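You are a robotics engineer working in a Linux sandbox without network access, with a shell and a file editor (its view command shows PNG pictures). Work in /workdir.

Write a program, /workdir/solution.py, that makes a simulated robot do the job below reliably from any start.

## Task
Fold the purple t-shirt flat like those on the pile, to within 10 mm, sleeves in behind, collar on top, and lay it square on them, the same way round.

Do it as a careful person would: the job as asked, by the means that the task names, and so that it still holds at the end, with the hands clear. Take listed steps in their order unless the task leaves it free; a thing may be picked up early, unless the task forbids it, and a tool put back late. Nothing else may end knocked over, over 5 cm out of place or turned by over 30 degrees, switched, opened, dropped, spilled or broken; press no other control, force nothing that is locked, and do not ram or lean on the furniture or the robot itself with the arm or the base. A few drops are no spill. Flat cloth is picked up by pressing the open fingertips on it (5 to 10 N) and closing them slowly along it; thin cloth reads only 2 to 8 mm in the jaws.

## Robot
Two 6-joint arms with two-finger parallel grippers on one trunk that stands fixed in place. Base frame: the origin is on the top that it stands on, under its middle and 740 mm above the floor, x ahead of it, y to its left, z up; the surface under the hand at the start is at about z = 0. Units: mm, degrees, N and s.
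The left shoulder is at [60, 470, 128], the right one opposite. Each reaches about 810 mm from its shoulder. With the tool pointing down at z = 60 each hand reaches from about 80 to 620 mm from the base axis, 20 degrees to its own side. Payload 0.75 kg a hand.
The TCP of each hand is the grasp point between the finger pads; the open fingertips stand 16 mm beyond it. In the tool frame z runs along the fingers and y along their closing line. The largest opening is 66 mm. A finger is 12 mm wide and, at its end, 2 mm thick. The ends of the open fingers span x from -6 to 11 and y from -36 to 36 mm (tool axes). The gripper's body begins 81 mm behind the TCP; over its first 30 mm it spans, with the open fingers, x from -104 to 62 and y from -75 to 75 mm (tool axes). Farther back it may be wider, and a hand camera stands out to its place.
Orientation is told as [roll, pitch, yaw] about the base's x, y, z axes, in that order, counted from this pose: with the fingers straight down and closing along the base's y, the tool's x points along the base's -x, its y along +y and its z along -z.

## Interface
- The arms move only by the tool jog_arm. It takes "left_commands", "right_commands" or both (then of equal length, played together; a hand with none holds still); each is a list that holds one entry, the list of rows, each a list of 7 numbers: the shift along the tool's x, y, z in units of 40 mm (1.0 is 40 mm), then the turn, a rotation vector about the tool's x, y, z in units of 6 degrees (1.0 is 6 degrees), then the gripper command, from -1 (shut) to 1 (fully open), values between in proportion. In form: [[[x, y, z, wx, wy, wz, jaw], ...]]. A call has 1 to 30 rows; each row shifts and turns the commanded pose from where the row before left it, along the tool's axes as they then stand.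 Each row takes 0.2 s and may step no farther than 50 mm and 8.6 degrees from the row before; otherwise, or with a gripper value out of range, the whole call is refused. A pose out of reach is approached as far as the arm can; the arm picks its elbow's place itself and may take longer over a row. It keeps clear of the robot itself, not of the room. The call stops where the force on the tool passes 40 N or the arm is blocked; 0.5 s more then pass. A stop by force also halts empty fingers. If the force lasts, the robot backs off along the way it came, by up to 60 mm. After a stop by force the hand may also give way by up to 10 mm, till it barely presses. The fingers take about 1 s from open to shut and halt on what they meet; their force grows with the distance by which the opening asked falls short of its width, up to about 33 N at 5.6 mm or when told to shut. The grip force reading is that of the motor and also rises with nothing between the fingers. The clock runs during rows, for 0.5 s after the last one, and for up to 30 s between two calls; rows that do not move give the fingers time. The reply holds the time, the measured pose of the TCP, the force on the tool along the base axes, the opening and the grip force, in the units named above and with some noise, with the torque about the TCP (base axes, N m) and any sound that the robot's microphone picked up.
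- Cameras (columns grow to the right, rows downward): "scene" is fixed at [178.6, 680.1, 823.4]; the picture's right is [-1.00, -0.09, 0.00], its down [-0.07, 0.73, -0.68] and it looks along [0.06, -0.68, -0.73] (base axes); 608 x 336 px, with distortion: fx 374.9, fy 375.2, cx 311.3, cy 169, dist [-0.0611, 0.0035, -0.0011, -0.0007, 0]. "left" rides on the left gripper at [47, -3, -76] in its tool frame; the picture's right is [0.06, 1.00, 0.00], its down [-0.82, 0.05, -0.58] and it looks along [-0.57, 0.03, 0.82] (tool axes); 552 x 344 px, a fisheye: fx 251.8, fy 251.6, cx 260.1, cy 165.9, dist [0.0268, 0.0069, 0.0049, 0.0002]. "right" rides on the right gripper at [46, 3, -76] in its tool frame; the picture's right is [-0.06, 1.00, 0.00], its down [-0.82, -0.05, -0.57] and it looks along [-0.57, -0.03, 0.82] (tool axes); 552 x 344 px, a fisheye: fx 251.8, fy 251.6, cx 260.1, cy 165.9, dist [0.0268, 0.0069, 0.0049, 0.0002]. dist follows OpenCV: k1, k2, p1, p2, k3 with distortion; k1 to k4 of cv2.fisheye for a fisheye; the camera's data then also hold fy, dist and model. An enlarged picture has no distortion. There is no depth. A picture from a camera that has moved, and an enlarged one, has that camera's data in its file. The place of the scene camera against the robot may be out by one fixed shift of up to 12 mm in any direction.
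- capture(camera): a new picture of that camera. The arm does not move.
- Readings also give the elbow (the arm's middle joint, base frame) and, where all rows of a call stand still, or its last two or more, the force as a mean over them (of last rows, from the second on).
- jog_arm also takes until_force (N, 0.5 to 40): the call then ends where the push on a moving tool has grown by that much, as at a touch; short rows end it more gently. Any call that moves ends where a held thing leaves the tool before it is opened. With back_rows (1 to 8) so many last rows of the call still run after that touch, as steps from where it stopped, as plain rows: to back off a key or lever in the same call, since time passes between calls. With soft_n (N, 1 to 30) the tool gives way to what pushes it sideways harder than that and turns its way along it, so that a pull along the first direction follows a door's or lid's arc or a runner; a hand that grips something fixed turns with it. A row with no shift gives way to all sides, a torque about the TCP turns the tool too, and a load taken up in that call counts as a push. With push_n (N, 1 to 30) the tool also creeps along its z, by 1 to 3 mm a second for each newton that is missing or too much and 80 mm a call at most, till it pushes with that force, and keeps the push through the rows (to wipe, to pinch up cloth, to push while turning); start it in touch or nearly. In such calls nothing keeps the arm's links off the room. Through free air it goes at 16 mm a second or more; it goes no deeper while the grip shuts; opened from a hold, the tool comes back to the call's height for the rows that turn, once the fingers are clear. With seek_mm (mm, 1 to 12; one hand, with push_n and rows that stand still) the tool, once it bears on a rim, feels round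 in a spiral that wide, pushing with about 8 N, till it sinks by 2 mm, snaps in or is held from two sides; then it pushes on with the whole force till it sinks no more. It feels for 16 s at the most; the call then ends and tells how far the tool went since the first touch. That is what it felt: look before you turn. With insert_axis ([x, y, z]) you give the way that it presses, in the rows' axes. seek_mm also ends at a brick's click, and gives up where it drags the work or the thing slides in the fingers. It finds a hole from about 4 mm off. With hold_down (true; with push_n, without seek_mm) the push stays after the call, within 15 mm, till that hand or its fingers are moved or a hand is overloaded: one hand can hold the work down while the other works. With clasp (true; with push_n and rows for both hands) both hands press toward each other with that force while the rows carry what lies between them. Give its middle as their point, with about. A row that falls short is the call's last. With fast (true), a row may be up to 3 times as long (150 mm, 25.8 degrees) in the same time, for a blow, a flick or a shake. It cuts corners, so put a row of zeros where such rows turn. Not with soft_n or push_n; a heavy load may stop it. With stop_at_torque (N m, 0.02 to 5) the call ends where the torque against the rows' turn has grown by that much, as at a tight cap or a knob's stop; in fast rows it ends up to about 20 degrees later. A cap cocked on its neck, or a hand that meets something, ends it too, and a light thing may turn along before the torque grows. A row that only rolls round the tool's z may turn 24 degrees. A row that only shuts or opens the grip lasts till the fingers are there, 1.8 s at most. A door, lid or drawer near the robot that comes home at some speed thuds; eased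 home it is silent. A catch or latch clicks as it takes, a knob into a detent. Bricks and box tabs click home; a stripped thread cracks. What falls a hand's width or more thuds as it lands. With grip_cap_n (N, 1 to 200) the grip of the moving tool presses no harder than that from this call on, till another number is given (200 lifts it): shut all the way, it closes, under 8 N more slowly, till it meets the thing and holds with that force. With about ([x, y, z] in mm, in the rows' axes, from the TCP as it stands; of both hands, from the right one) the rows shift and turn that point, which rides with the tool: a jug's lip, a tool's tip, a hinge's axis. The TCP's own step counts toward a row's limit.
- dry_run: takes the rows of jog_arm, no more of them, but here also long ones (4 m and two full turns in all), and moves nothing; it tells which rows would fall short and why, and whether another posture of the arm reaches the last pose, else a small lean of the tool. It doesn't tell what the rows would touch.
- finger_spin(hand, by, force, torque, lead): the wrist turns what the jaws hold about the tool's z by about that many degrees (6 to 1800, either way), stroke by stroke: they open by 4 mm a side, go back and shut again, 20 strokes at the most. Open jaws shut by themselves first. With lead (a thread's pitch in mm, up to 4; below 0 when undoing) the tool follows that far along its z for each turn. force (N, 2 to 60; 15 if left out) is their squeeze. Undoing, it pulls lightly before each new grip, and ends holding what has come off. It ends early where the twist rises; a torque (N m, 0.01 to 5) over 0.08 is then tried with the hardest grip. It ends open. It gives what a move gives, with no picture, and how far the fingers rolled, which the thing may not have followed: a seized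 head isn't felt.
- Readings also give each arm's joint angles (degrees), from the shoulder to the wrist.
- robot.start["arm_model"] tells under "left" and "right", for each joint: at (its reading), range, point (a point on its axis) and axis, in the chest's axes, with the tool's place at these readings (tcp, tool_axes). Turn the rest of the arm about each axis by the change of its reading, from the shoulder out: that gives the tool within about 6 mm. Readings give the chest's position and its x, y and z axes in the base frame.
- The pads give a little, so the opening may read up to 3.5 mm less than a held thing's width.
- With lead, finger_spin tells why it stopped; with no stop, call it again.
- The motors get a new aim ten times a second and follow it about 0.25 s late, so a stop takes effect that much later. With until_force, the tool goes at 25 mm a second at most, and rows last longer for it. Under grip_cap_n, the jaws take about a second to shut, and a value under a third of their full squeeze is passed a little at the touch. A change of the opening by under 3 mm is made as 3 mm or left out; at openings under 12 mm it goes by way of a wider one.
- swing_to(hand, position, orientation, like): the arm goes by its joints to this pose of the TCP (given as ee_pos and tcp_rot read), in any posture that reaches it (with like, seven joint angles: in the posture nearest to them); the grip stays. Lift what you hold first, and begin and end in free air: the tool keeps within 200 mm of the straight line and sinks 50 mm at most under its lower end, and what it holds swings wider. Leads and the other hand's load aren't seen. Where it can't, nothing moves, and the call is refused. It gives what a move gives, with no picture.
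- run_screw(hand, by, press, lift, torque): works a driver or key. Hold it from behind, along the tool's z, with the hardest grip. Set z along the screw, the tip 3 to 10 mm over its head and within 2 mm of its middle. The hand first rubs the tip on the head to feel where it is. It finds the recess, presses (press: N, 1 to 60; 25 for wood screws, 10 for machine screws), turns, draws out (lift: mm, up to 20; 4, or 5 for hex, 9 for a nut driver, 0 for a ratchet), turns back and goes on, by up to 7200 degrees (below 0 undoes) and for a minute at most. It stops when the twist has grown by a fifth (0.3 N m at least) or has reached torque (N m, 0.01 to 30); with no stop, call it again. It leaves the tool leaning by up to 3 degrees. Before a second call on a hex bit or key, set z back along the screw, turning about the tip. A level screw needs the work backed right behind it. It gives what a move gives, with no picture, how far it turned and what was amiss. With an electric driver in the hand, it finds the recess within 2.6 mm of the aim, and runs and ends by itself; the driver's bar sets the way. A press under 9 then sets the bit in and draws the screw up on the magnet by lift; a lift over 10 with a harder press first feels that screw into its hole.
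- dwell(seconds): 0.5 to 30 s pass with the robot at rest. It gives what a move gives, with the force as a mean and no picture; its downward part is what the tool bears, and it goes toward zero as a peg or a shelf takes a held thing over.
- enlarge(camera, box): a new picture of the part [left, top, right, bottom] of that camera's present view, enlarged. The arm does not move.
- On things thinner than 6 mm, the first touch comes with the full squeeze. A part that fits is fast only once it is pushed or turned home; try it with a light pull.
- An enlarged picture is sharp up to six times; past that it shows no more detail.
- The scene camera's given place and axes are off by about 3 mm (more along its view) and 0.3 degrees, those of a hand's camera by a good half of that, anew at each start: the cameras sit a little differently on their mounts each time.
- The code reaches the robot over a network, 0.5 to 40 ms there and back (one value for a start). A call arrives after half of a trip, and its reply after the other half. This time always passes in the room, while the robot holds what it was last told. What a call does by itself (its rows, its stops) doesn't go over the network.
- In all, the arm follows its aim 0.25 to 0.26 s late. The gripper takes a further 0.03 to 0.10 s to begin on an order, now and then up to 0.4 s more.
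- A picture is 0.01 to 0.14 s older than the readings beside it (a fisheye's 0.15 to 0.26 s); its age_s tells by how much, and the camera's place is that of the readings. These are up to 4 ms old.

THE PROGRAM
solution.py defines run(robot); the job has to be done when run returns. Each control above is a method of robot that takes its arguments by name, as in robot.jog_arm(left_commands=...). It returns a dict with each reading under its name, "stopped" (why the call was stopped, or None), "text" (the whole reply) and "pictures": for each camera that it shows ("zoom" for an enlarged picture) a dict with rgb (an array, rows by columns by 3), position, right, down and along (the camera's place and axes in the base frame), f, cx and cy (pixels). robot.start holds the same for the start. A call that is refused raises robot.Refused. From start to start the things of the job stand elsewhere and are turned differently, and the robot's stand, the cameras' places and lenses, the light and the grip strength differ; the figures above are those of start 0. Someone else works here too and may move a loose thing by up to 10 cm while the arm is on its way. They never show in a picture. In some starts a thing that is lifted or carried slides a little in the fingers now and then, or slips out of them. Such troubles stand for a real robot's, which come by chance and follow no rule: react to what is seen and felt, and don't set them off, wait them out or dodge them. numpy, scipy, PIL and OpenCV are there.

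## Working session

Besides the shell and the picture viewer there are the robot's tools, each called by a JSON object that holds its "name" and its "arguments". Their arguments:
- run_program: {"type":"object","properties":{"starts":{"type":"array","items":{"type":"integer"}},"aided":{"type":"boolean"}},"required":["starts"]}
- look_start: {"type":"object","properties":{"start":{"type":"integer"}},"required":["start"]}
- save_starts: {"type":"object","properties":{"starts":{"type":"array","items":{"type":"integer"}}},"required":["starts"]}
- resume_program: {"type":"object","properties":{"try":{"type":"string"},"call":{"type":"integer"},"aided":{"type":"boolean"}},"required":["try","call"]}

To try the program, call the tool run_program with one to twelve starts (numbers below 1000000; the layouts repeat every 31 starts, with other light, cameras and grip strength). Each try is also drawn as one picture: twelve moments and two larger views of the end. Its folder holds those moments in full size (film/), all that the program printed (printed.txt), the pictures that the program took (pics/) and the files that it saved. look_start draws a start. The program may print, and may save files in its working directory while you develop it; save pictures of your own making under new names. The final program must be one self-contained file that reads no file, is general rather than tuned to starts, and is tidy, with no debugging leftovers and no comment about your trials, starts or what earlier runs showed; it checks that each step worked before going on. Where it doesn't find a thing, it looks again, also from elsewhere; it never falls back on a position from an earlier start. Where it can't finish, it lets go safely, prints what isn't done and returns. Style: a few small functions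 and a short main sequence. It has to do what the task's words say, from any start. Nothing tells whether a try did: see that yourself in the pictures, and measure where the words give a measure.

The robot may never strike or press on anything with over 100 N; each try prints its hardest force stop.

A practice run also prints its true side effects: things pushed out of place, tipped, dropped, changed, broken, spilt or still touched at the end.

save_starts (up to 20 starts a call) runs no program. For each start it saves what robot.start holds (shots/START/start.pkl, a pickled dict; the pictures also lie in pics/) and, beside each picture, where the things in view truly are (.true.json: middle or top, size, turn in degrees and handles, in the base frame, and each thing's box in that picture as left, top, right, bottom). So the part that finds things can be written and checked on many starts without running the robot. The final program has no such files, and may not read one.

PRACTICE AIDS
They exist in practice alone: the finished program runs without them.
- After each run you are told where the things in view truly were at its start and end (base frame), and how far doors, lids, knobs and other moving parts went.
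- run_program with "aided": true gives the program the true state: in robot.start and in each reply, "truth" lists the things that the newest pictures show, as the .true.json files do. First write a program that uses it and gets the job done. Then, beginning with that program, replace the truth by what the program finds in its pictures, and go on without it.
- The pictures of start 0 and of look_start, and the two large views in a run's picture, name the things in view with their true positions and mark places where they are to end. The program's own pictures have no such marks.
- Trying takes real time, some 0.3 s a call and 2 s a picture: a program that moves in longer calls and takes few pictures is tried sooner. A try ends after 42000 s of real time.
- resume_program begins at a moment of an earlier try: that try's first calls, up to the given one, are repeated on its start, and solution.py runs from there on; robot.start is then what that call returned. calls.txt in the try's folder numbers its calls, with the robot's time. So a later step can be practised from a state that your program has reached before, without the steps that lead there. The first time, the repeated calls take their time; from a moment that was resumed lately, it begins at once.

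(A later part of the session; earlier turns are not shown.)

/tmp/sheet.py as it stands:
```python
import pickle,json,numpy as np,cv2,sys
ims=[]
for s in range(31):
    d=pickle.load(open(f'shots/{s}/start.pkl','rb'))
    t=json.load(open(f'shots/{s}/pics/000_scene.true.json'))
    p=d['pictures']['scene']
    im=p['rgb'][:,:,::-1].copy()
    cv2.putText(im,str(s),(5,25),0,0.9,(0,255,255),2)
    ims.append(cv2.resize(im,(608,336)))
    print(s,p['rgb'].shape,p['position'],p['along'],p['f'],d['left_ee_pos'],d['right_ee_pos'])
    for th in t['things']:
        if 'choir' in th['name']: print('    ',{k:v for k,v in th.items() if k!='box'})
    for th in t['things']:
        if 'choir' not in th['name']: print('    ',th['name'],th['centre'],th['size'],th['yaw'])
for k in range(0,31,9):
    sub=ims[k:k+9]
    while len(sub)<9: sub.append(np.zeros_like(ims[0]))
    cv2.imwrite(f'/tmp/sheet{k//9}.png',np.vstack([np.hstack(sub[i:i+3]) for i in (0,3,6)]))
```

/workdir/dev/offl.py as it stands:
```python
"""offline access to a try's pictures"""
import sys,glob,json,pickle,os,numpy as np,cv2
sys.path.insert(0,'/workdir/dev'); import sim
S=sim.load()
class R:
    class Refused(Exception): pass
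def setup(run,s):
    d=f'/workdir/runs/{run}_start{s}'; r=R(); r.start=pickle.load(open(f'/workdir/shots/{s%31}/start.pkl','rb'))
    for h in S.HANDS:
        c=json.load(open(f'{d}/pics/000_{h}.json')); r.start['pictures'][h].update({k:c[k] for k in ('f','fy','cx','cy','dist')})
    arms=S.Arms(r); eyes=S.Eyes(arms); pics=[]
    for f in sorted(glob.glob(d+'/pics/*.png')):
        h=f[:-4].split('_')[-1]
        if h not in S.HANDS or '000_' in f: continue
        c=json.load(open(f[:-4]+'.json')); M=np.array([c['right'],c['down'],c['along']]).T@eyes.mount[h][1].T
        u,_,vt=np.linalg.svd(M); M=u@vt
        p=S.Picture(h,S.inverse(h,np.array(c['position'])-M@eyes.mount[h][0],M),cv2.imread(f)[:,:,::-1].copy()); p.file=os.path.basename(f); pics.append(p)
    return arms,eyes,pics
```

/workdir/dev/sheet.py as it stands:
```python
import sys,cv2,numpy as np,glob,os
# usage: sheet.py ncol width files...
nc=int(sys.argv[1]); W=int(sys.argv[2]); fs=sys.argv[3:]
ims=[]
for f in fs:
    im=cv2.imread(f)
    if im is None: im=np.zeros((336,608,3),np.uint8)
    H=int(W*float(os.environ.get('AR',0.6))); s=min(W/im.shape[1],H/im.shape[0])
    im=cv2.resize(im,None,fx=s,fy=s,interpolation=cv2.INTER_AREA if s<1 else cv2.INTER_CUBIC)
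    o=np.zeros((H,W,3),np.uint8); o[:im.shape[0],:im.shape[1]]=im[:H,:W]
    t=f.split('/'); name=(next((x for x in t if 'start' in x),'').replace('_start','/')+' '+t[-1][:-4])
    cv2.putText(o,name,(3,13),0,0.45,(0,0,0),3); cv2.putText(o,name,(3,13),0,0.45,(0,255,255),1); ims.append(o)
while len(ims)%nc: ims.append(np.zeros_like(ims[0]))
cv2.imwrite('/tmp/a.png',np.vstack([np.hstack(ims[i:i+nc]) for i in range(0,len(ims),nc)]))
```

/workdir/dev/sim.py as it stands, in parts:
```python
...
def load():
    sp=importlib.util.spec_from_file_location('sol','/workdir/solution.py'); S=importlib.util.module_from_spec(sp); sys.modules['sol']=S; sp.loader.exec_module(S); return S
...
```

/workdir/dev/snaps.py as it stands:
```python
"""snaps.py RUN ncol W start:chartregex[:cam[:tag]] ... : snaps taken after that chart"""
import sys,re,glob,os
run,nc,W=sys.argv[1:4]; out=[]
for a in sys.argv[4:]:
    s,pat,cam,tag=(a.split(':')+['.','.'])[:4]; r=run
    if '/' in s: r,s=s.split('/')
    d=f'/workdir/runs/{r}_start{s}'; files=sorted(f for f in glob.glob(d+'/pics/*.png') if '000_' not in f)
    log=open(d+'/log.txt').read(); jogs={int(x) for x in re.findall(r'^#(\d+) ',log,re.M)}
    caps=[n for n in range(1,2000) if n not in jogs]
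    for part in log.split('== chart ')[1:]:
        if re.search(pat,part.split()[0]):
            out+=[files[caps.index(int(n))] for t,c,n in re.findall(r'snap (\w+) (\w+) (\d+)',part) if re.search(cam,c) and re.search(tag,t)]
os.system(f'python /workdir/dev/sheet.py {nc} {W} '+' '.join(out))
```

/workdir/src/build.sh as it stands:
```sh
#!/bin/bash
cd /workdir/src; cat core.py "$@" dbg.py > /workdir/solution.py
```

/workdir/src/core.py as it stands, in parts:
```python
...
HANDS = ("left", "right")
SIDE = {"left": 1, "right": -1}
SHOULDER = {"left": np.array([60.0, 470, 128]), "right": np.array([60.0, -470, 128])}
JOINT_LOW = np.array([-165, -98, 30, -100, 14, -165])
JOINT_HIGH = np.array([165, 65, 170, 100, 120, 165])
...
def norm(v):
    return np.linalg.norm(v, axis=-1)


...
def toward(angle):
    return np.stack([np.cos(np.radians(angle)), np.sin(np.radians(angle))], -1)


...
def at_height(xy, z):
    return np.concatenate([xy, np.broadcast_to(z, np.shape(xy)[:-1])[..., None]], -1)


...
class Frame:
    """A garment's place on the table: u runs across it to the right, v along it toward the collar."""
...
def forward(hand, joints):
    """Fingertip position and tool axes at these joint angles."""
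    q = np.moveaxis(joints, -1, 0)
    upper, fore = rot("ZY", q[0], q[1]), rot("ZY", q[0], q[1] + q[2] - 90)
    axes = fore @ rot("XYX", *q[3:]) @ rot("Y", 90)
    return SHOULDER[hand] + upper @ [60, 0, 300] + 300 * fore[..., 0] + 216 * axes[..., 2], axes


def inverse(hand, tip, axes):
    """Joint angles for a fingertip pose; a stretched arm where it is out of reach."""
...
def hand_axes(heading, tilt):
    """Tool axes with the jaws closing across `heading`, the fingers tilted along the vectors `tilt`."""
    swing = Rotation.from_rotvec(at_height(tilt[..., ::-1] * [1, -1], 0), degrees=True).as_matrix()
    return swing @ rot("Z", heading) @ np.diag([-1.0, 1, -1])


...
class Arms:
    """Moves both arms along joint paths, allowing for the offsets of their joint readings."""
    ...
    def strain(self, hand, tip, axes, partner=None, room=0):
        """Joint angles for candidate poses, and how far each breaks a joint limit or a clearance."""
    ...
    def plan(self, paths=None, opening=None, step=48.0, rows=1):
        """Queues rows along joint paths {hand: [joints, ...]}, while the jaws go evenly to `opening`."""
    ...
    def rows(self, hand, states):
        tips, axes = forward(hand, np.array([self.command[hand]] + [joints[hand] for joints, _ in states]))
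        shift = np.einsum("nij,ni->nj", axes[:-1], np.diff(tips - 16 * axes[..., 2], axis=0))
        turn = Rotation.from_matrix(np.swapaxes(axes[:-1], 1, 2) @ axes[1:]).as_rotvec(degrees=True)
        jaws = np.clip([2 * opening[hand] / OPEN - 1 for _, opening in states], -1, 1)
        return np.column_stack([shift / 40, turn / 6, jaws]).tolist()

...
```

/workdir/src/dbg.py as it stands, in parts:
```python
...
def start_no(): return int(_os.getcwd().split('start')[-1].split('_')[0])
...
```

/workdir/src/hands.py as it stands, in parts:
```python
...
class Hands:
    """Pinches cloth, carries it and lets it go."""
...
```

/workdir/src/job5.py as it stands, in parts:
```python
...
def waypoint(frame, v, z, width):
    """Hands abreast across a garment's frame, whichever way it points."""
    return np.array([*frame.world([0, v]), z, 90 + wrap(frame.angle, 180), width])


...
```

```bash
cd /workdir/runs; for d in 012_start20 013_start27 014_start30; do head -1 $d/log.txt; tail -1 $d/log.txt; grep -h "TROUBLE\|^package\|thick" $d/log.txt | cut -c1-200; done; cd ../dev; ROW=1 U=250 python folds.py 012 0.5 7 012/20:flat:. 013/27:flat:'flat|smooth|side|sleeve|corner|half' 014/30:flat:'flat|0[345]_smooth|sleeve|corner|half' 2>&1 | cut -c1-120
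```

```text
Sat Jan  2 02:33:53 2027
END Sat Jan  2 02:43:29 2027
package Frame(origin=array([216.9, 197. ]), angle=np.float64(164.7966716603244)) [195.6 205.4]
Sat Jan  2 03:08:33 2027
END Sat Jan  2 03:22:35 2027
TROUBLE the cloth is not in the jaws
TROUBLE the cloth is not in the jaws
package Frame(origin=array([294.7, 165.3]), angle=np.float64(166.98380164151442)) [199.1 389.5]
TROUBLE the cloth is not in the jaws
package Frame(origin=array([289.7, 167.1]), angle=np.float64(166.98380164151442)) [193.6 379.4]
TROUBLE the cloth is not in the jaws
Sat Jan  2 03:45:08 2027
END Sat Jan  2 03:59:36 2027
package Frame(origin=array([184.9, 201. ]), angle=np.float64(166.25312463718032)) [196.2 204.6]
20 01_flat [162, 157, 154, 154, 227, 217, 156] [161, 160, 156, 157, 218, 222, 150] z 22.0
20 02_smooth [162, 158, 156, 155, 227, 219, 167] [161, 158, 154, 155, 216, 224, 165] z 22.0
20 03_side [55, 65, 75, 85, 91, 93, 91] [170, 167, 159, 155, 218, 222, 158] z 33.0
20 04_sleeve [57, 65, 75, 85, 93, 97, 92] [121, 114, 104, 98, 97, 100, 101] z 33.0
20 05_corner [54, 62, 73, 83, 93, 97, 92] [68, 78, 86, 96, 97, 100, 99] z 39.0
20 06_half [0, 0, 0, 90, 98, 99, 95] [0, 0, 0, 97, 97, 98, 99] z 42.0
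27 01_flat [158, 158, 157, 155, 222, 222, 155] [159, 156, 158, 158, 218, 229, 132] z 20.0
27 02_smooth [162, 162, 162, 159, 220, 240, 176] [159, 150, 152, 154, 211, 231, 152] z 19.0
27 03_smooth [165, 165, 159, 157, 213, 236, 171] [157, 148, 151, 154, 206, 241, 180] z 20.0
27 04_side [48, 70, 85, 92, 94, 100, 99] [174, 158, 154, 156, 204, 239, 180] z 36.0
27 05_sleeve [57, 70, 85, 92, 94, 102, 99] [92, 154, 109, 100, 91, 94, 92] z 38.0
27 06_corner [59, 78, 96, 100, 96, 94, 89] [49, 48, 58, 68, 80, 92, 96] z 38.0
30 01_flat [160, 157, 155, 154, 225, 223, 135] [158, 157, 155, 155, 221, 228, 133] z 24.0
30 03_smooth [162, 162, 160, 158, 216, 246, 192] [163, 152, 147, 142, 202, 232, 173] z 25.0
30 04_smooth [158, 157, 155, 154, 212, 246, 192] [174, 159, 153, 150, 198, 234, 210] z 25.0
30 05_sleeve [135, 126, 116, 106, 103, 105, 103] [170, 159, 153, 153, 196, 233, 210] z 29.0
30 06_corner [45, 77, 92, 104, 108, 107, 103] [170, 159, 153, 153, 198, 233, 208] z 30.0
30 07_sleeve [45, 79, 92, 104, 106, 103, 99] [120, 110, 98, 92, 89, 91, 93] z 35.0
30 08_corner [67, 86, 95, 104, 106, 101, 97] [54, 70, 87, 96, 93, 93, 96] z 36.0
30 09_half [0, 0, 0, 0, 101, 99, 97] [0, 0, 0, 0, 96, 96, 93] z 45.0
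```

View /tmp/a.png

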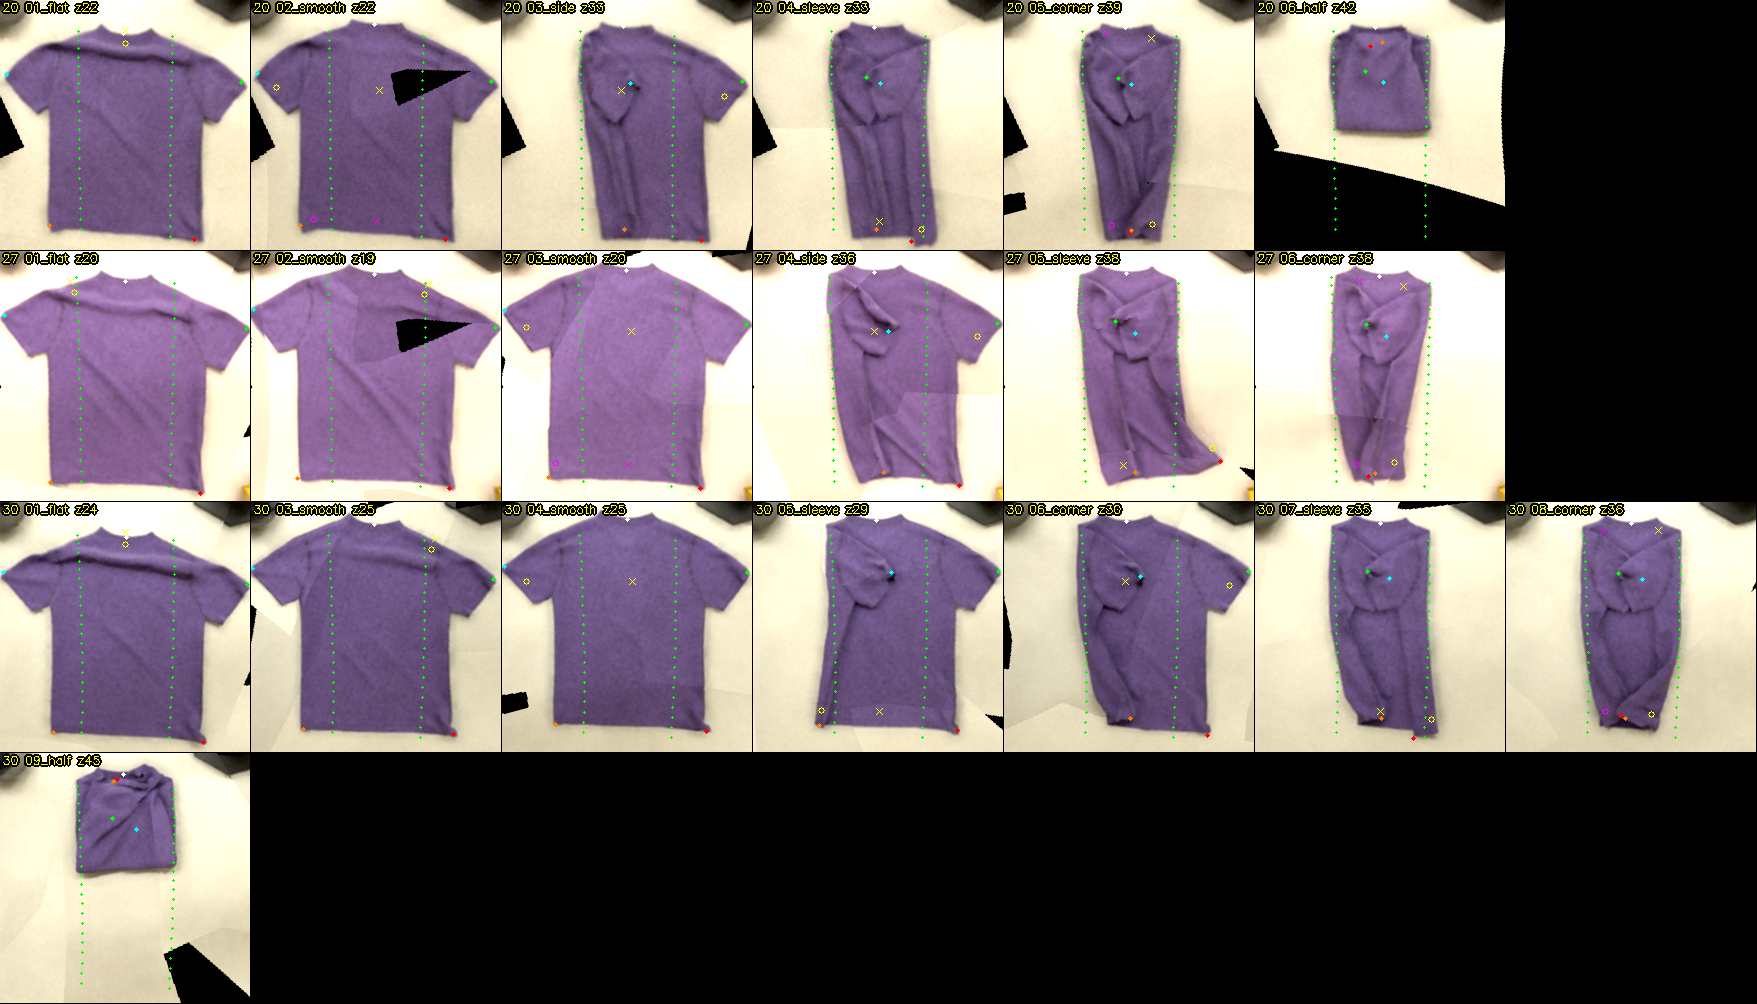

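```bash
cd /workdir/dev; PILE=1 NOG=1 NOL=1 python charts.py 012 1.3 4 c160 '20:pile|end' '014/30:pile|end'; cp /tmp/a.png /tmp/b.png; python snaps.py 012 4 416 20:end:.:side 014/30:end:.:side; python -c "
import cv2,numpy as np
a,b=cv2.imread('/tmp/b.png'),cv2.imread('/tmp/a.png'); w=min(a.shape[1],b.shape[1]); cv2.imwrite('/tmp/a.png',np.vstack([a[:,:w],b[:,:w]]))"; grep -A12 "chart 06_corner" ../runs/013_start27/log.txt | cut -c1-330 | grep -v "^shirt\|take<\|snap"; grep "^pile\|chart .*_end" ../runs/01[24]_*/log.txt | cut -c1-330
```

```text
== chart 06_corner after call 55 {'centre': [304.0, 158.0, 9.0], 'top_z': 38.0, 'own_corners': [[502.0, 99.0, 38.0], [499.0, 113.0, 11.0], [236.0, 193.0, 19.0], [204.0, 159.0, 34.0]], 'lies_open': 0.45, 'neck': [115.0, 206.0, 2.0]}
profile [[57, 75, 94, 99, 96, 95, 90], [56, 52, 63, 73, 84, 94, 96]]
touch 144 {'left': (array([486., 155.]), -14, array([146., 248.,  29.,   0.]), array([ -57.,  -23.,  155.,  -26.,   30., -112.])), 'right': (array([473.,  81.]), -14, array([116., 164.,  29.,   0.]), array([ 87.,  37.,  80., -14.,  23.,  21.]))}
#56 touch<pinch<carry<flip t=359.6 dt=6.9 real=5 | l p=[468, 163, 192] F=[1, 1, 2] gap=47.7 | r p=[516, -104, 186] F=[-5, -4, 0] gap=41.9
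#57 touch<pinch<carry<flip t=362.1 dt=2.5 real=3 | l p=[520, 155, 59] F=[1, -1, 1] gap=44.8 | r p=[518, 42, 42] F=[2, 0, 3] gap=44.9
#58 touch<pinch<carry<flip t=363.4 dt=1.3 real=12 | l p=[519, 155, 28] F=[1, 0, 6] gap=44.8 | r p=[519, 45, 27] F=[3, 0, 11] gap=45.1
lag {'left': array([2.7, 0.7, 3.9]), 'right': array([ 5.5,  1.5, 15.1])}
#59 pinch<carry<flip<fold_half t=365.5 dt=2.1 real=27 | l p=[506, 156, 28] F=[5, -3, 11] gap=5.5 | r p=[500, 51, 26] F=[6, 6, 9] gap=0.0
TROUBLE the cloth is not in the jaws
#62 recover<<module> t=370.2 dt=4.7 real=66 | r p=[293, -505, 300] F=[2, -2, 3] gap=65.7
../runs/012_start20/log.txt:pile Frame(origin=array([ 187.3, -154.7]), angle=np.float64(9.847735007034402)) [187.  234.6] [ 190.6 -155.6   58.7] {'name': 'folded purple t-shirt', 'centre': [186.0, -160.0, 52.0], 'size': [189.0, 229.0, 21.0], 'yaw': -82.0, 'tilt': 0, 'foot_top_z': [42.0, 62.0]}
../runs/012_start20/log.txt:== chart 08_end after call 77 {'centre': [186.0, -161.0, 75.0], 'top_z': 95.0, 'own_corners': [[266.0, -114.0, 73.0], [271.0, -205.0, 76.0], [253.0, -166.0, 77.0], [227.0, -173.0, 75.0]], 'lies_open': 0.3, 'neck': [299.0, -151.0, 63.0]}
../runs/014_start30/log.txt:pile Frame(origin=array([ 128.3, -208.8]), angle=np.float64(16.036098352645055)) [186.6 227.8] [ 123.7 -210.2   58.9] {'name': 'folded purple t-shirt', 'centre': [129.0, -209.0, 52.0], 'size': [189.0, 229.0, 21.0], 'yaw': -76.0, 'tilt': 0, 'foot_top_z': [42.0, 62.0]}
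../runs/014_start30/log.txt:== chart 11_end after call 105 {'centre': [96.0, -233.0, 73.0], 'top_z': 99.0, 'own_corners': [[153.0, -122.0, 66.0], [200.0, -303.0, 6.0], [115.0, -221.0, 86.0], [128.0, -249.0, 72.0]], 'lies_open': 0.29, 'neck': [211.0, -209.0, 64.0]}
```

View /tmp/a.png

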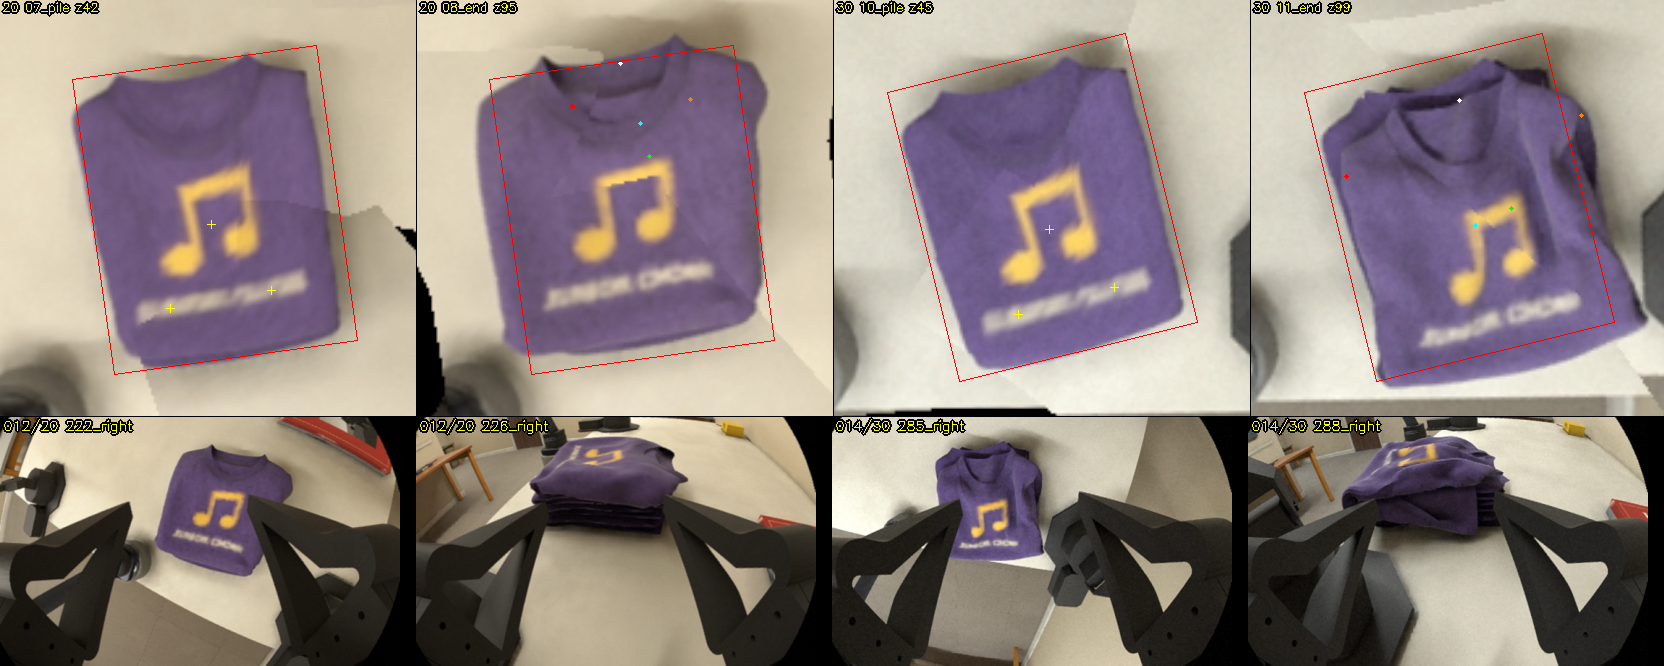

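```bash
cd /workdir/dev; python snaps.py 013 4 420 27:06_corner:.:pinch 012/20:05_corner:.:pinch 012/20:05_corner:.:held 012/20:07_pile:.:'held'; python - <<'E'
import pickle,json,numpy as np
for n in range(31):
    T=json.load(open(f'/workdir/shots/{n}/pics/000_scene.true.json'))['things']
    p=max([t for t in T if 'folded' in t['name']],key=lambda t:t['centre'][2]); a=np.radians(p['yaw']+90); c=np.array(p['centre'][:2]); v=np.array([np.cos(a),np.sin(a)]); l=np.array([-v[1],v[0]])
    g=c+75*v+50*l; r=c+75*v-50*l
    print(n,c.astype(int),round(p['yaw']+90),'L',round(np.hypot(*(g-[60,470]))),'R',round(np.hypot(*(r-[60,-470]))),end=' | ' if n%3<2 else '\n')
E
```

```text
0 [ 180 -184] 13 L 616 R 326 | 1 [ 259 -279] -4 L 757 R 303 | 2 [ 284 -121] 1 L 617 R 424
3 [ 240 -258] -32 L 774 R 253 | 4 [ 303 -111] 1 L 617 R 445 | 5 [136 196] 192 L 339 R 699
6 [ 226 -258] -15 L 743 R 268 | 7 [ 138 -198] -15 L 660 R 246 | 8 [ 174 -224] -18 L 699 R 244
9 [ 185 -191] 16 L 620 R 328 | 10 [ 231 -272] -25 L 773 R 249 | Traceback (most recent call last):
  File "<stdin>", line 4, in <module>
ValueError: max() iterable argument is empty
```

View /tmp/a.png

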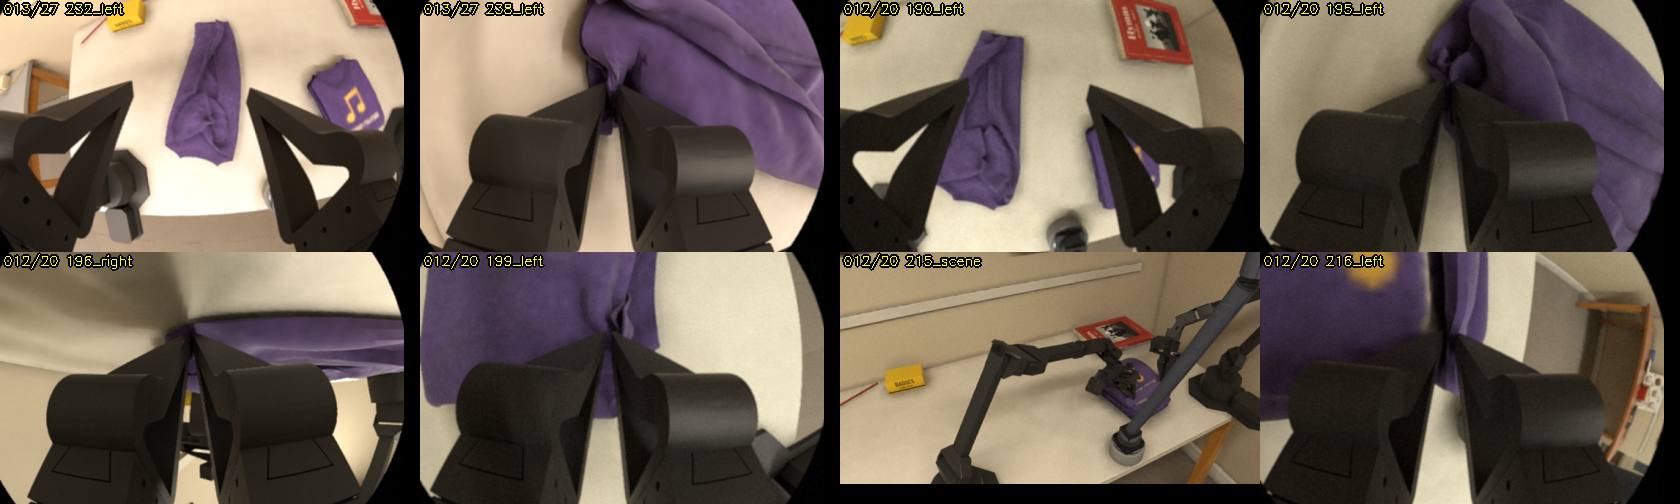

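```bash
cd /workdir/dev; cat > t5.py <<'E'
import sys,pickle,numpy as np,importlib.util
sys.path.insert(0,'/workdir/dev'); import sim
S=sim.load(); T=pickle.load(open('/workdir/dev/truth.pkl','rb'))
print(type(T), str(T[0])[:600])
E
python t5.py; sed -n 1,30p t4.py | cut -c1-220
```

```text
<class 'dict'> [{'name': 'purple choir t-shirt', 'centre': [145.0, 159.0, 30.0], 'corners': [[143.0, 288.0, 18.0], [36.0, 163.0, 2.0], [106.0, 68.0, 35.0], [238.0, 123.0, 49.0]], 'top_z': 78.0, 'own_corners': [[108.0, 162.0, 2.0], [103.0, 220.0, 2.0], [94.0, 180.0, 23.0], [178.0, 168.0, 1.0]], 'lies_open': 0.21, 'neck': [162.0, 229.0, 3.0], 'box': [311, 204, 389, 286]}, {'name': 'music book', 'centre': [557.0, -403.0, 24.0], 'size': [228.0, 302.0, 16.0], 'yaw': -1.0, 'tilt': 0, 'foot_top_z': [16.0, 32.0], 'box': [193, 68, 276, 126]}, {'name': 'music book', 'centre': [558.0, -403.0, 8.0], 'size': [228.0, 302.
"""refit stored charts: t4.py RUN regex"""
from offl import *
import re,time
run,pat=sys.argv[1:3]; ims=[]
for f in sorted(glob.glob(f'/workdir/runs/{run}_start*/c[0-9]*.pkl')):
    if not re.search(pat,f): continue
    c=pickle.load(open(f,'rb')); sh=S.Shirt(S.Chart(c['corner'],c['rgb'],c['seen']))
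    n=f.split('start')[1][:-4]; t=c['truth']
    print('%-18s'%n,"ang %4.0f shear %3.0f"%(sh.course([0,0],[0,425]),S.shear(sh)),"area %3d"%(sh.area/1000),"neck %.2f sh %.2f %.2f hem %.2f sides %.2f %.2f all %.2f"%(sh.fit(S.NECK),sh.fit(S.SHOULDERS,-1),sh.fit(S.SHOU
    im=(255*(c['rgb'][:,:,::-1]/255.)**.8).astype(np.uint8).copy(); P=(sh.place(S.OUTLINE)-c['corner'])/2
    for p,ok in zip(P,sh.fits): cv2.circle(im,(int(p[1]),int(p[0])),1,(0,200,0) if ok else (0,0,255),-1)
    im=cv2.resize(im[40:400,100:480][::-1,::-1],None,fx=.62,fy=.62,interpolation=cv2.INTER_AREA); cv2.putText(im,n,(2,11),0,.4,(0,255,255)); ims.append(im)
while len(ims)%7: ims.append(0*ims[0])
cv2.imwrite('/tmp/a.png',np.vstack([np.hstack(ims[i:i+7]) for i in range(0,len(ims),7)]))
```

```bash
cd /workdir/dev; cat > t5.py <<'E'
import sys,pickle,numpy as np,importlib.util
sys.path.insert(0,'/workdir/dev'); import sim
S=sim.load(); T=pickle.load(open('/workdir/dev/truth.pkl','rb'))
class R: start=pickle.load(open('/workdir/shots/0/start.pkl','rb'))
arms=S.Arms(R); H=S.Hands(arms)
for n in range(31):
    P=[t for t in T[n] if 'folded' in t['name']]
    if not P: print(n,'none'); continue
    p=max(P,key=lambda t:t['centre'][2]); f=S.Frame(np.array(p['centre'][:2]),p['yaw']+90)
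    arms.pile,arms.pile_size,arms.pile_top=f,np.array([189,229.]),62
    out=[]
    for v,z in ((-135,300),(-100,265),(-60,250),(85,80)):
        w=S.waypoint(f,v,z,104); pts={h:np.r_[w[:2]+S.SIDE[h]*52*S.toward(w[3]),z] for h in S.HANDS}; o=[]
        for h,g in zip(S.HANDS,S.HANDS[::-1]):
            turn,tilt=H.CARRIES[:,0],H.CARRIES[:,1:]; best=None
            for hd in (w[3],w[3]+180):
                q,c=arms.strain(h,pts[h],S.hand_axes(hd+turn,tilt),pts[g]); cost=S.norm(tilt)+2*abs(turn)+20*c; k=cost.argmin()
                if best is None or cost[k]<best[0]: best=(cost[k],tilt[k],turn[k],c[k])
            o.append('%s(%d,%d)%s%s'%(h[0],*best[1],'t%d'%best[2] if best[2] else '','!%d'%best[3] if best[3]>0.5 else ''))
        out.append('%-30s'%' '.join(o))
    sh=[t for t in T[n] if 'choir' in t['name']][0]['centre']
    print('%2d'%n,'%4d %4d %4d'%(*f.origin,f.angle),'heap %4d %4d'%tuple(sh[:2]),*out)
E
python t5.py
```

```text
 0  180 -184   13 heap  145  159 l(0,-48) r(-64,32)             l(0,-40) r(-24,32)             l(24,-32) r(-8,16)             l(-8,-24) r(-8,16)            
 1  259 -279   -4 heap  141  184 l(0,-56) r(-56,32)t25!8        l(24,-48) r(-48,32)!0          l(24,-48) r(-16,24)            l(24,-48) r(0,24)             
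 2  284 -121    1 heap  169  123 l(-16,-32) r(0,24)             l(-8,-24) r(0,24)              l(0,-24) r(0,24)               l(0,-24) r(0,24)              
 3  240 -258  -32 heap  233  113 l(0,-40) r(8,16)               l(0,-40) r(16,32)              l(16,-40) r(16,32)             l(8,-64) r(8,16)              
 4  303 -111    1 heap  106  150 l(-8,-32) r(0,24)              l(0,-24) r(0,24)               l(0,-24) r(0,24)               l(0,-24) r(0,24)              
 5  136  196  192 heap  136  -62 l(8,-16) r(24,48)              l(8,-16) r(16,40)              l(8,-16) r(0,40)               l(8,-16) r(-8,16)             
 6  226 -258  -15 heap  191  147 l(0,-48) r(80,32)t-25          l(8,-40) r(16,16)t-60!1        l(24,-40) r(-48,64)            l(8,-48) r(8,16)              
 7  138 -198  -15 heap  161  160 l(-16,-32) r(8,16)             l(-8,-32) r(8,16)              l(0,-32) r(16,32)              l(0,-24) r(8,16)              
 8  174 -224  -18 heap  203  141 l(0,-40) r(8,16)               l(0,-32) r(16,32)              l(8,-32) r(16,32)              l(16,-32) r(8,16)             
 9  185 -191   16 heap  184  132 l(0,-48) r(-40,16)t25          l(0,-40) r(-40,16)             l(16,-32) r(-8,16)             l(-16,-24) r(-8,16)           
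10  231 -272  -25 heap  200  218 l(24,-40) r(56,0)              l(16,-40) r(64,16)t-25         l(0,-48) r(16,16)t-60          l(24,-56) r(8,16)             
11   15 -194   -2 heap   75  132 l(48,-56) r(0,24)              l(64,-56) r(0,24)              l(-64,-24)!0 r(0,24)           l(-16,-24) r(0,40)            
12  257 -259   23 heap  107  166 l(0,-72) r(-32,8)!6            l(24,-56) r(-16,16)            l(0,-56) r(-8,16)              l(16,-32) r(-8,16)            
13  266 -226  -24 heap  205   57 l(16,-32) r(16,16)             l(8,-32) r(24,16)              l(0,-40) r(0,24)               l(16,-48) r(8,16)             
14  127 -220   25 heap  158  104 l(-16,-56) r(-80,-8)t60!18     l(0,-48) r(-64,8)t25!2         l(0,-48) r(-40,8)              l(8,-16) r(-8,16)             
15  185 -245   -5 heap  181  104 l(0,-48) r(56,24)t-60!1        l(8,-40) r(-64,32)t60!5        l(0,-40) r(-48,32)t25          l(16,-32) r(0,24)             
16  189 -184   19 heap  195  156 l(0,-48) r(-48,8)!1            l(0,-40) r(-32,16)             l(8,-32) r(-8,16)              l(24,-16) r(-8,16)            
17  241  -74  -15 heap  106  176 l(-8,-16) r(16,16)             l(-8,-16) r(24,16)             l(-8,-16) r(-16,24)            l(-8,-16) r(8,16)             
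18  130 -231  -33 heap  136  150 l(0,-32) r(8,16)               l(0,-32) r(8,16)               l(0,-32) r(16,16)              l(8,-40) r(-48,72)t60         
19  271 -158    2 heap  139  151 l(0,-40) r(0,24)               l(-16,-32) r(0,24)             l(0,-32) r(0,24)               l(0,-24) r(0,24)              
20  186 -159    8 heap  210  163 l(0,-40) r(-8,16)              l(0,-40) r(-8,16)              l(0,-40) r(-8,16)              l(0,-24) r(-8,16)             
21   75 -206    4 heap  146   87 l(-24,-40)t25 r(16,24)         l(-48,-48) r(16,40)            l(-8,-40) r(-24,80)            l(-16,-24) r(-8,24)           
22   42  235  189 heap  130 -124 l(-32,-48) r(0,56)             l(-56,-40)t-25 r(0,48)         l(-72,-40)t-60!7 r(8,40)       l(8,-16) r(-32,40)            
23  234 -123   -4 heap  129  115 l(-16,-32) r(-16,24)           l(-8,-24) r(-8,24)             l(0,-24) r(0,24)               l(0,-24) r(0,24)              
24  111 -255   -3 heap  117  142 l(-16,-48) r(40,24)            l(0,-48) r(40,24)t-25          l(0,-48) r(72,24)t-60!8        l(0,-32) r(-16,24)            
25  239 -263  -30 heap  106  153 l(0,-40) r(24,8)               l(0,-40) r(16,32)              l(24,-40) r(16,32)             l(8,-64) r(8,16)              
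26  226 -190  -19 heap  203  141 l(0,-32) r(8,16)               l(8,-24) r(16,16)              l(0,-32) r(-8,24)              l(8,-32) r(8,16)              
27  205 -221   18 heap  181   65 l(0,-56) r(-56,8)!8            l(0,-48) r(-32,16)             l(8,-40) r(-8,16)              l(-8,-32) r(-8,16)            
28  121 -220    9 heap  106  138 l(-8,-48) r(40,32)t-60         l(-8,-40) r(72,40)t-60!4       l(0,-40) r(-64,32)t25!0        l(-8,-32) r(-8,16)            
29   94  261  204 heap  136  -20 l(-24,-40)t-25 r(24,72)        l(-40,-48)t-25!5 r(0,64)       l(-64,-48)t-60!25 r(0,56)      l(16,-16) r(-8,24)            
30  129 -209   14 heap  198  214 l(-8,-48) r(56,40)t-60!6       l(0,-40) r(-64,16)t60          l(0,-40) r(-56,32)             l(-8,-32) r(-8,16)            
```

```bash
cd /workdir/runs; ls -d 00[1-8]*| tr '\n' ' '; grep -l dry_run */solution.py | tr '\n' ' '; d=$(dirname $(grep -l dry_run */solution.py | tail -1)); ls $d; grep -n -B12 -A8 dry_run $d/solution.py | cut -c1-200 | tail -45; head -c 1500 $d/printed.txt; grep -h "would meet" 0{09,10,11}*/log.txt | sed 's/.*| \(l p=[^]]*\]\).*\(r p=[^]]*\]\).* \(left\|right\) hand out/\1 \2 \3/' | cut -c1-60,100-190 | head -20
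```

```text
002_start1 004_start2 005_start10 005_start14 005_start2 005_start4 006_start12 006_start14 006_start16 006_start18 006_start19 006_start2 006_start21 006_start25 006_start4 006_start6 006_start7 006_start8 007_start11 007_start17 007_start2 007_start22 007_start29 007_start5 008_start0 008_start1 008_start12 008_start15 008_start16 008_start19 008_start27 008_start28 008_start3 008_start7 008_start8 008_start9 004_start2/solution.py calls.txt
film
film.png
pics
printed.txt
solution.py
28-    S=Ro.from_euler('xyz',[0,0,-70],degrees=True).as_matrix()@R0
29-    q=np.array([169,123,100.])
30-    r=T('move',robot.jog_arm,left_commands=[rows(p,R,q,S,1)])
31-    p,R=q,S
32-    q=np.array([169,123,35.])
33-    r=T('move',robot.jog_arm,left_commands=[rows(p,R,q,S,1,20)])
34-    r=T('shut',robot.jog_arm,left_commands=[[[0,0,0,0,0,0,-1]]])
35-    p=q; q=np.array([169,123,350.])
36-    r=T('lift',robot.jog_arm,left_commands=[rows(p,R,q,S,-1)])
37-    T('cap',robot.capture,camera='scene')
38-    r=T('dwell',robot.dwell,seconds=2)
39-    print(r.get('truth'))
40:    print(robot.dry_run(left_commands=[[[0,0,-10,0,0,0,-1]]]))
/workdir/runs/004_start2 3.13.15 (main, Aug  5 2026, 12:25:43) [GCC 15.3.0] True ['Refused', 'start']
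[{'name': 'purple choir t-shirt', 'centre': [169.0, 123.0, 30.0], 'corners': [[81.0, 188.0, 2.0], [85.0, 70.0, 35.0], [225.0, 41.0, 50.0], [240.0, 230.0, 18.0]], 'top_z': 78.0, 'own_corners': [[140.0, 146.0, 2.0], [169.0, 197.0, 2.0], [138.0, 169.0, 23.0], [201.0, 112.0, 1.0]], 'lies_open': 0.21, 'neck': [222.0, 172.0, 3.0]}, {'name': 'music book', 'centre': [557.0, -403.0, 24.0], 'size': [228.0, 302.0, 16.0], 'yaw': -1.0, 'tilt': 0, 'foot_top_z': [16.0, 32.0]}, {'name': 'music book', 'centre': [558.0, -403.0, 8.0], 'size': [228.0, 302.0, 16.0], 'yaw': -1.0, 'tilt': 0, 'foot_top_z': [0.0, 16.0]}, {'name': 'folded purple t-shirt', 'centre': [284.0, -121.0, 52.0], 'size': [189.0, 229.0, 21.0], 'yaw': -89.0, 'tilt': 0, 'foot_top_z': [42.0, 62.0]}, {'name': 'folded purple t-shirt', 'centre': [285.0, -119.0, 31.0], 'size': [189.0, 229.0, 21.0], 'yaw': -88.0, 'tilt': 0, 'foot_top_z': [18.0, 43.0]}, {'name': 'folded purple t-shirt', 'centre': [289.0, -127.0, 10.0], 'size': [189.0, 229.0, 21.0], 'yaw': -91.0, 'tilt': 0, 'foot_top_z': [-2.0, 22.0]}]
## zoom real 0.5 keys ['zoom']
2.74 times; it has an f, cx and cy of its own
## move real 1.9 keys []
time: 2.5
left_ee_pos: [170.5, 152.5, 248.5]
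left_tcp_rot: [1.3, 25.7, -68.7]
left_wrist_force: [-1.2, 3.8, -2.3]
left_torque: [0.0, -0.09, 0.04]
left_finger_gap: 66.0
left_finger_force: 0.0
left_joint angles: [71.0, 12.6, 0.0, 73.5, -0.3,l p=[227, 330, 28] r p=[130, 80, 15] left of reach, approach0: the arm would meet the robot's body; short by 14.0 mm and 0.0 degrees)
l p=[215, 326, 34] r p=[114, 102, 18] left of reach, approac18: the arm would meet the robot's body; short by 11.0 mm and 0.0 degrees)
l p=[217, 403, 24] r p=[104, 96, 20] left of reach, approach the arm would meet the robot's body; short by 4.0 mm and 0.0 degrees) stopped in row 6 (le
l p=[237, 374, 45] r p=[121, 59, 22] left of reach, approach8: the arm would meet the robot's body; short by 22.0 mm and 4.0 degrees)
l p=[227, 355, 38] r p=[123, 82, 26] left of reach, approach7: the arm would meet the robot's body; short by 15.0 mm and 0.0 degrees)
l p=[214, 328, 46] r p=[131, 97, 18] left of reach, approach8: the arm would meet the robot's body; short by 19.0 mm and 0.0 degrees)
l p=[243, 365, 37] r p=[138, 59, 25] left of reach, approach7: the arm would meet the robot's body; short by 12.0 mm and 0.0 degrees)
l p=[229, 345, 38] r p=[138, 68, 17] left of reach, approach9: the arm would meet the robot's body; short by 6.0 mm and 0.0 degrees)
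l p=[227, 352, 37] r p=[120, 65, 26] left of reach, approach8: the arm would meet the robot's body; short by 9.0 mm and 2.0 degrees)
l p=[90, -184, 146] r p=[73, -412, 132] right of reach, approw 18: the arm would meet the robot's body; short by 3.0 mm and 5.0 degrees) the right uppe
#200 follow<recover t=392.7 dt=2.6 real=19 | r p=[363, 110,  out of reach, approached as far as the arm can: row 8 (row 8: the arm would meet the other
l p=[230, 357, 37] r p=[131, 55, 20] left of reach, approach9: the arm would meet the robot's body; short by 5.0 mm and 1.0 degrees)
l p=[245, 375, 37] r p=[130, 37, 20] left of reach, approach7: the arm would meet the robot's body; short by 7.0 mm and 2.0 degrees)
l p=[234, 351, 41] r p=[135, 59, 15] left of reach, approach8: the arm would meet the robot's body; short by 12.0 mm and 0.0 degrees)
l p=[224, 351, 40] r p=[122, 77, 22] left of reach, approach9: the arm would meet the robot's body; short by 12.0 mm and 0.0 degrees)
l p=[225, 357, 37] r p=[119, 63, 28] left of reach, approach8: the arm would meet the robot's body; short by 5.0 mm and 1.0 degrees)
```

```bash
cd /workdir/src; cat > probe.py <<'E'


def job(robot):
    arms = Arms(robot); rng = np.random.default_rng(start_no()); out = []
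    while len(out) < 260:
        hand = HANDS[len(out) % 2]; s = SIDE[hand]
        if len(out) % 4 < 2:
            tip = at_height(SHOULDER[hand][:2] + rng.uniform(110, 270) * toward(-s * rng.uniform(10, 115)), rng.choice([rng.uniform(5, 120), rng.uniform(5, 350)]))
        else:
            tip = np.array([rng.uniform(-130, 130), s * rng.uniform(-260, 260), rng.uniform(5, 350)])
        axes = hand_axes(rng.uniform(-180, 180), rng.uniform(0, 55) * toward(rng.uniform(0, 360)))
        q = inverse(hand, tip, axes)
        if norm(forward(hand, q)[0] - tip) > 1 or (q < JOINT_LOW).any() or (q > JOINT_HIGH).any(): continue
        arms.queue = []; arms.plan({hand: [q]})
        if len(arms.queue) > 30: continue
        r = robot.robot.dry_run(**{hand + "_commands": [arms.rows(hand, arms.queue)]})
        out.append((hand, np.array([j[hand] for j, _ in arms.queue]), r["text"]))
    _pickle.dump(out, open("probe.pkl", "wb"))
E
./build.sh probe.py; cd ..; python -c "import solution"
```

```text
(no output)
```

{"name": "run_program", "arguments": {"starts": [0,11,22,24]}}

```text
start 0: the program ran to its end; ended at 7 s after 260 calls; force stops 0; side effects: none; picture: runs/015_start0/film.png
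truly, at the start (base frame, mm): purple choir t-shirt middle [145.0, 159.0, 30.0], its own corners (two of the hem, then the upper outer ends) [[108.0, 162.0, 2.0], [103.0, 220.0, 2.0], [94.0, 180.0, 23.0], [178.0, 168.0, 1.0]], the middle of its top edge [162.0, 229.0, 3.0], 21% lying open; music book middle [557.0, -403.0, 24.0], turned -1.0 degrees; music book middle [558.0, -403.0, 8.0], turned -1.0 degrees; stock box middle [630.0, 500.0, 28.0], turned -95.0 degrees; folded purple t-shirt middle [180.0, -184.0, 52.0], turned -77.0 degrees; folded purple t-shirt middle [180.0, -181.0, 31.0], turned -76.0 degrees; folded purple t-shirt middle [187.0, -183.0, 10.0], turned -78.0 degrees; pencil middle [645.0, 680.0, 3.0], turned -60.0 degrees
truly, at the end (base frame, mm): purple choir t-shirt middle [145.0, 159.0, 30.0], its own corners (two of the hem, then the upper outer ends) [[108.0, 162.0, 2.0], [103.0, 220.0, 2.0], [94.0, 180.0, 23.0], [178.0, 168.0, 1.0]], the middle of its top edge [162.0, 229.0, 3.0], 21% lying open; music book middle [557.0, -403.0, 24.0], turned -1.0 degrees; music book middle [558.0, -403.0, 8.0], turned -1.0 degrees; stock box middle [630.0, 500.0, 28.0], turned -95.0 degrees; folded purple t-shirt middle [180.0, -184.0, 52.0], turned -77.0 degrees; folded purple t-shirt middle [180.0, -181.0, 31.0], turned -76.0 degrees; folded purple t-shirt middle [187.0, -183.0, 10.0], turned -78.0 degrees; pencil middle [645.0, 680.0, 3.0], turned -60.0 degrees

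start 11: the program ran to its end; ended at 1 s after 260 calls; force stops 0; side effects: none; picture: runs/015_start11/film.png
truly, at the start (base frame, mm): purple choir t-shirt middle [75.0, 132.0, 30.0], its own corners (two of the hem, then the upper outer ends) [[47.0, 156.0, 2.0], [77.0, 206.0, 2.0], [46.0, 178.0, 23.0], [107.0, 119.0, 1.0]], the middle of its top edge [130.0, 179.0, 3.0], 20% lying open; music book middle [457.0, -453.0, 24.0], turned -1.0 degrees; music book middle [458.0, -453.0, 8.0], turned -1.0 degrees; stock box middle [530.0, 450.0, 28.0], turned -95.0 degrees; pencil middle [545.0, 630.0, 3.0], turned -60.0 degrees
truly, at the end (base frame, mm): purple choir t-shirt middle [75.0, 132.0, 30.0], its own corners (two of the hem, then the upper outer ends) [[47.0, 156.0, 2.0], [77.0, 206.0, 2.0], [46.0, 178.0, 23.0], [107.0, 119.0, 1.0]], the middle of its top edge [130.0, 179.0, 3.0], 20% lying open; music book middle [457.0, -453.0, 24.0], turned -1.0 degrees; music book middle [458.0, -453.0, 8.0], turned -1.0 degrees; stock box middle [530.0, 450.0, 28.0], turned -95.0 degrees; pencil middle [545.0, 630.0, 3.0], turned -60.0 degrees

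start 22: the program ran to its end; ended at 5 s after 260 calls; force stops 0; side effects: none; picture: runs/015_start22/film.png
truly, at the start (base frame, mm): purple choir t-shirt middle [130.0, -124.0, 30.0], its own corners (two of the hem, then the upper outer ends) [[166.0, -132.0, 2.0], [163.0, -190.0, 2.0], [178.0, -151.0, 23.0], [96.0, -128.0, 1.0]], the middle of its top edge [104.0, -191.0, 3.0], 21% lying open
truly, at the end (base frame, mm): purple choir t-shirt middle [130.0, -124.0, 30.0], its own corners (two of the hem, then the upper outer ends) [[166.0, -132.0, 2.0], [163.0, -190.0, 2.0], [178.0, -151.0, 23.0], [96.0, -128.0, 1.0]], the middle of its top edge [104.0, -191.0, 3.0], 21% lying open

start 24: the program ran to its end; ended at 6 s after 260 calls; force stops 0; side effects: none; picture: runs/015_start24/film.png
truly, at the start (base frame, mm): purple choir t-shirt middle [117.0, 142.0, 30.0], its own corners (two of the hem, then the upper outer ends) [[82.0, 153.0, 2.0], [90.0, 211.0, 2.0], [72.0, 173.0, 23.0], [151.0, 142.0, 1.0]], the middle of its top edge [149.0, 206.0, 3.0], 21% lying open; music book middle [557.0, -403.0, 24.0], turned -1.0 degrees; music book middle [558.0, -403.0, 8.0], turned -1.0 degrees; folded purple t-shirt middle [111.0, -255.0, 52.0], turned -93.0 degrees; stock box middle [630.0, 500.0, 28.0], turned -95.0 degrees; folded purple t-shirt middle [109.0, -257.0, 31.0], turned -91.0 degrees; folded purple t-shirt middle [115.0, -264.0, 10.0], turned -94.0 degrees
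truly, at the end (base frame, mm): purple choir t-shirt middle [117.0, 142.0, 30.0], its own corners (two of the hem, then the upper outer ends) [[82.0, 153.0, 2.0], [90.0, 211.0, 2.0], [72.0, 173.0, 23.0], [151.0, 142.0, 1.0]], the middle of its top edge [149.0, 206.0, 3.0], 21% lying open; music book middle [557.0, -403.0, 24.0], turned -1.0 degrees; music book middle [558.0, -403.0, 8.0], turned -1.0 degrees; folded purple t-shirt middle [111.0, -255.0, 52.0], turned -93.0 degrees; stock box middle [630.0, 500.0, 28.0], turned -95.0 degrees; folded purple t-shirt middle [109.0, -257.0, 31.0], turned -91.0 degrees; folded purple t-shirt middle [115.0, -264.0, 10.0], turned -94.0 degrees
```

```bash
cd /workdir/runs; python - <<'E'
import pickle,re,collections
for s in (0,11,22,24):
    d=pickle.load(open(f'015_start{s}/probe.pkl','rb'))
    c=collections.Counter(re.sub(r'[-\d.]+','N',t.split('\n')[0])[:170] for _,_,t in d)
    print(s,len(d)); 
    if s==0:
        for k,v in c.most_common(8): print('  ',v,k)
        print([t for _,_,t in d if 'meet' in t][3][:700])
E
```

```text
0 260
   198 every row is in reach
   14 left hand would fall short: row N (row N: the arm would meet the robot's body; short by N mm and N degrees; no clear posture reaches the last pose from here; it does with
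   7 right hand would fall short: row N, N (row N: the arm would meet the robot's body; short by N mm and N degrees; no clear posture reaches the last pose from here)
   6 right hand would fall short: row N (row N: the arm would meet the robot's body; short by N mm and N degrees; no clear posture reaches the last pose from here; it does wit
   5 right hand would fall short: row N, N (row N: the arm would meet the robot's body; short by N mm and N degrees; no clear posture reaches the last pose from here; it does 
   4 right hand would fall short: row N, N, N (row N: the arm would meet the robot's body; short by N mm and N degrees; no clear posture reaches the last pose from here; it do
   4 left hand would fall short: row N, N, N (row N: the arm would meet the robot's body; short by N mm and N degrees; no clear posture reaches the last pose from here)
   3 left hand would fall short: row N, N (row N: the arm would meet the robot's body; short by N mm and N degrees; no clear posture reaches the last pose from here)
right hand would fall short: row 16, 17, 18, 19 (row 16: the arm would meet the robot's body; short by 34.0 mm and 7.0 degrees; another posture of the arm reaches the last pose)
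11 260
22 260
24 260
```

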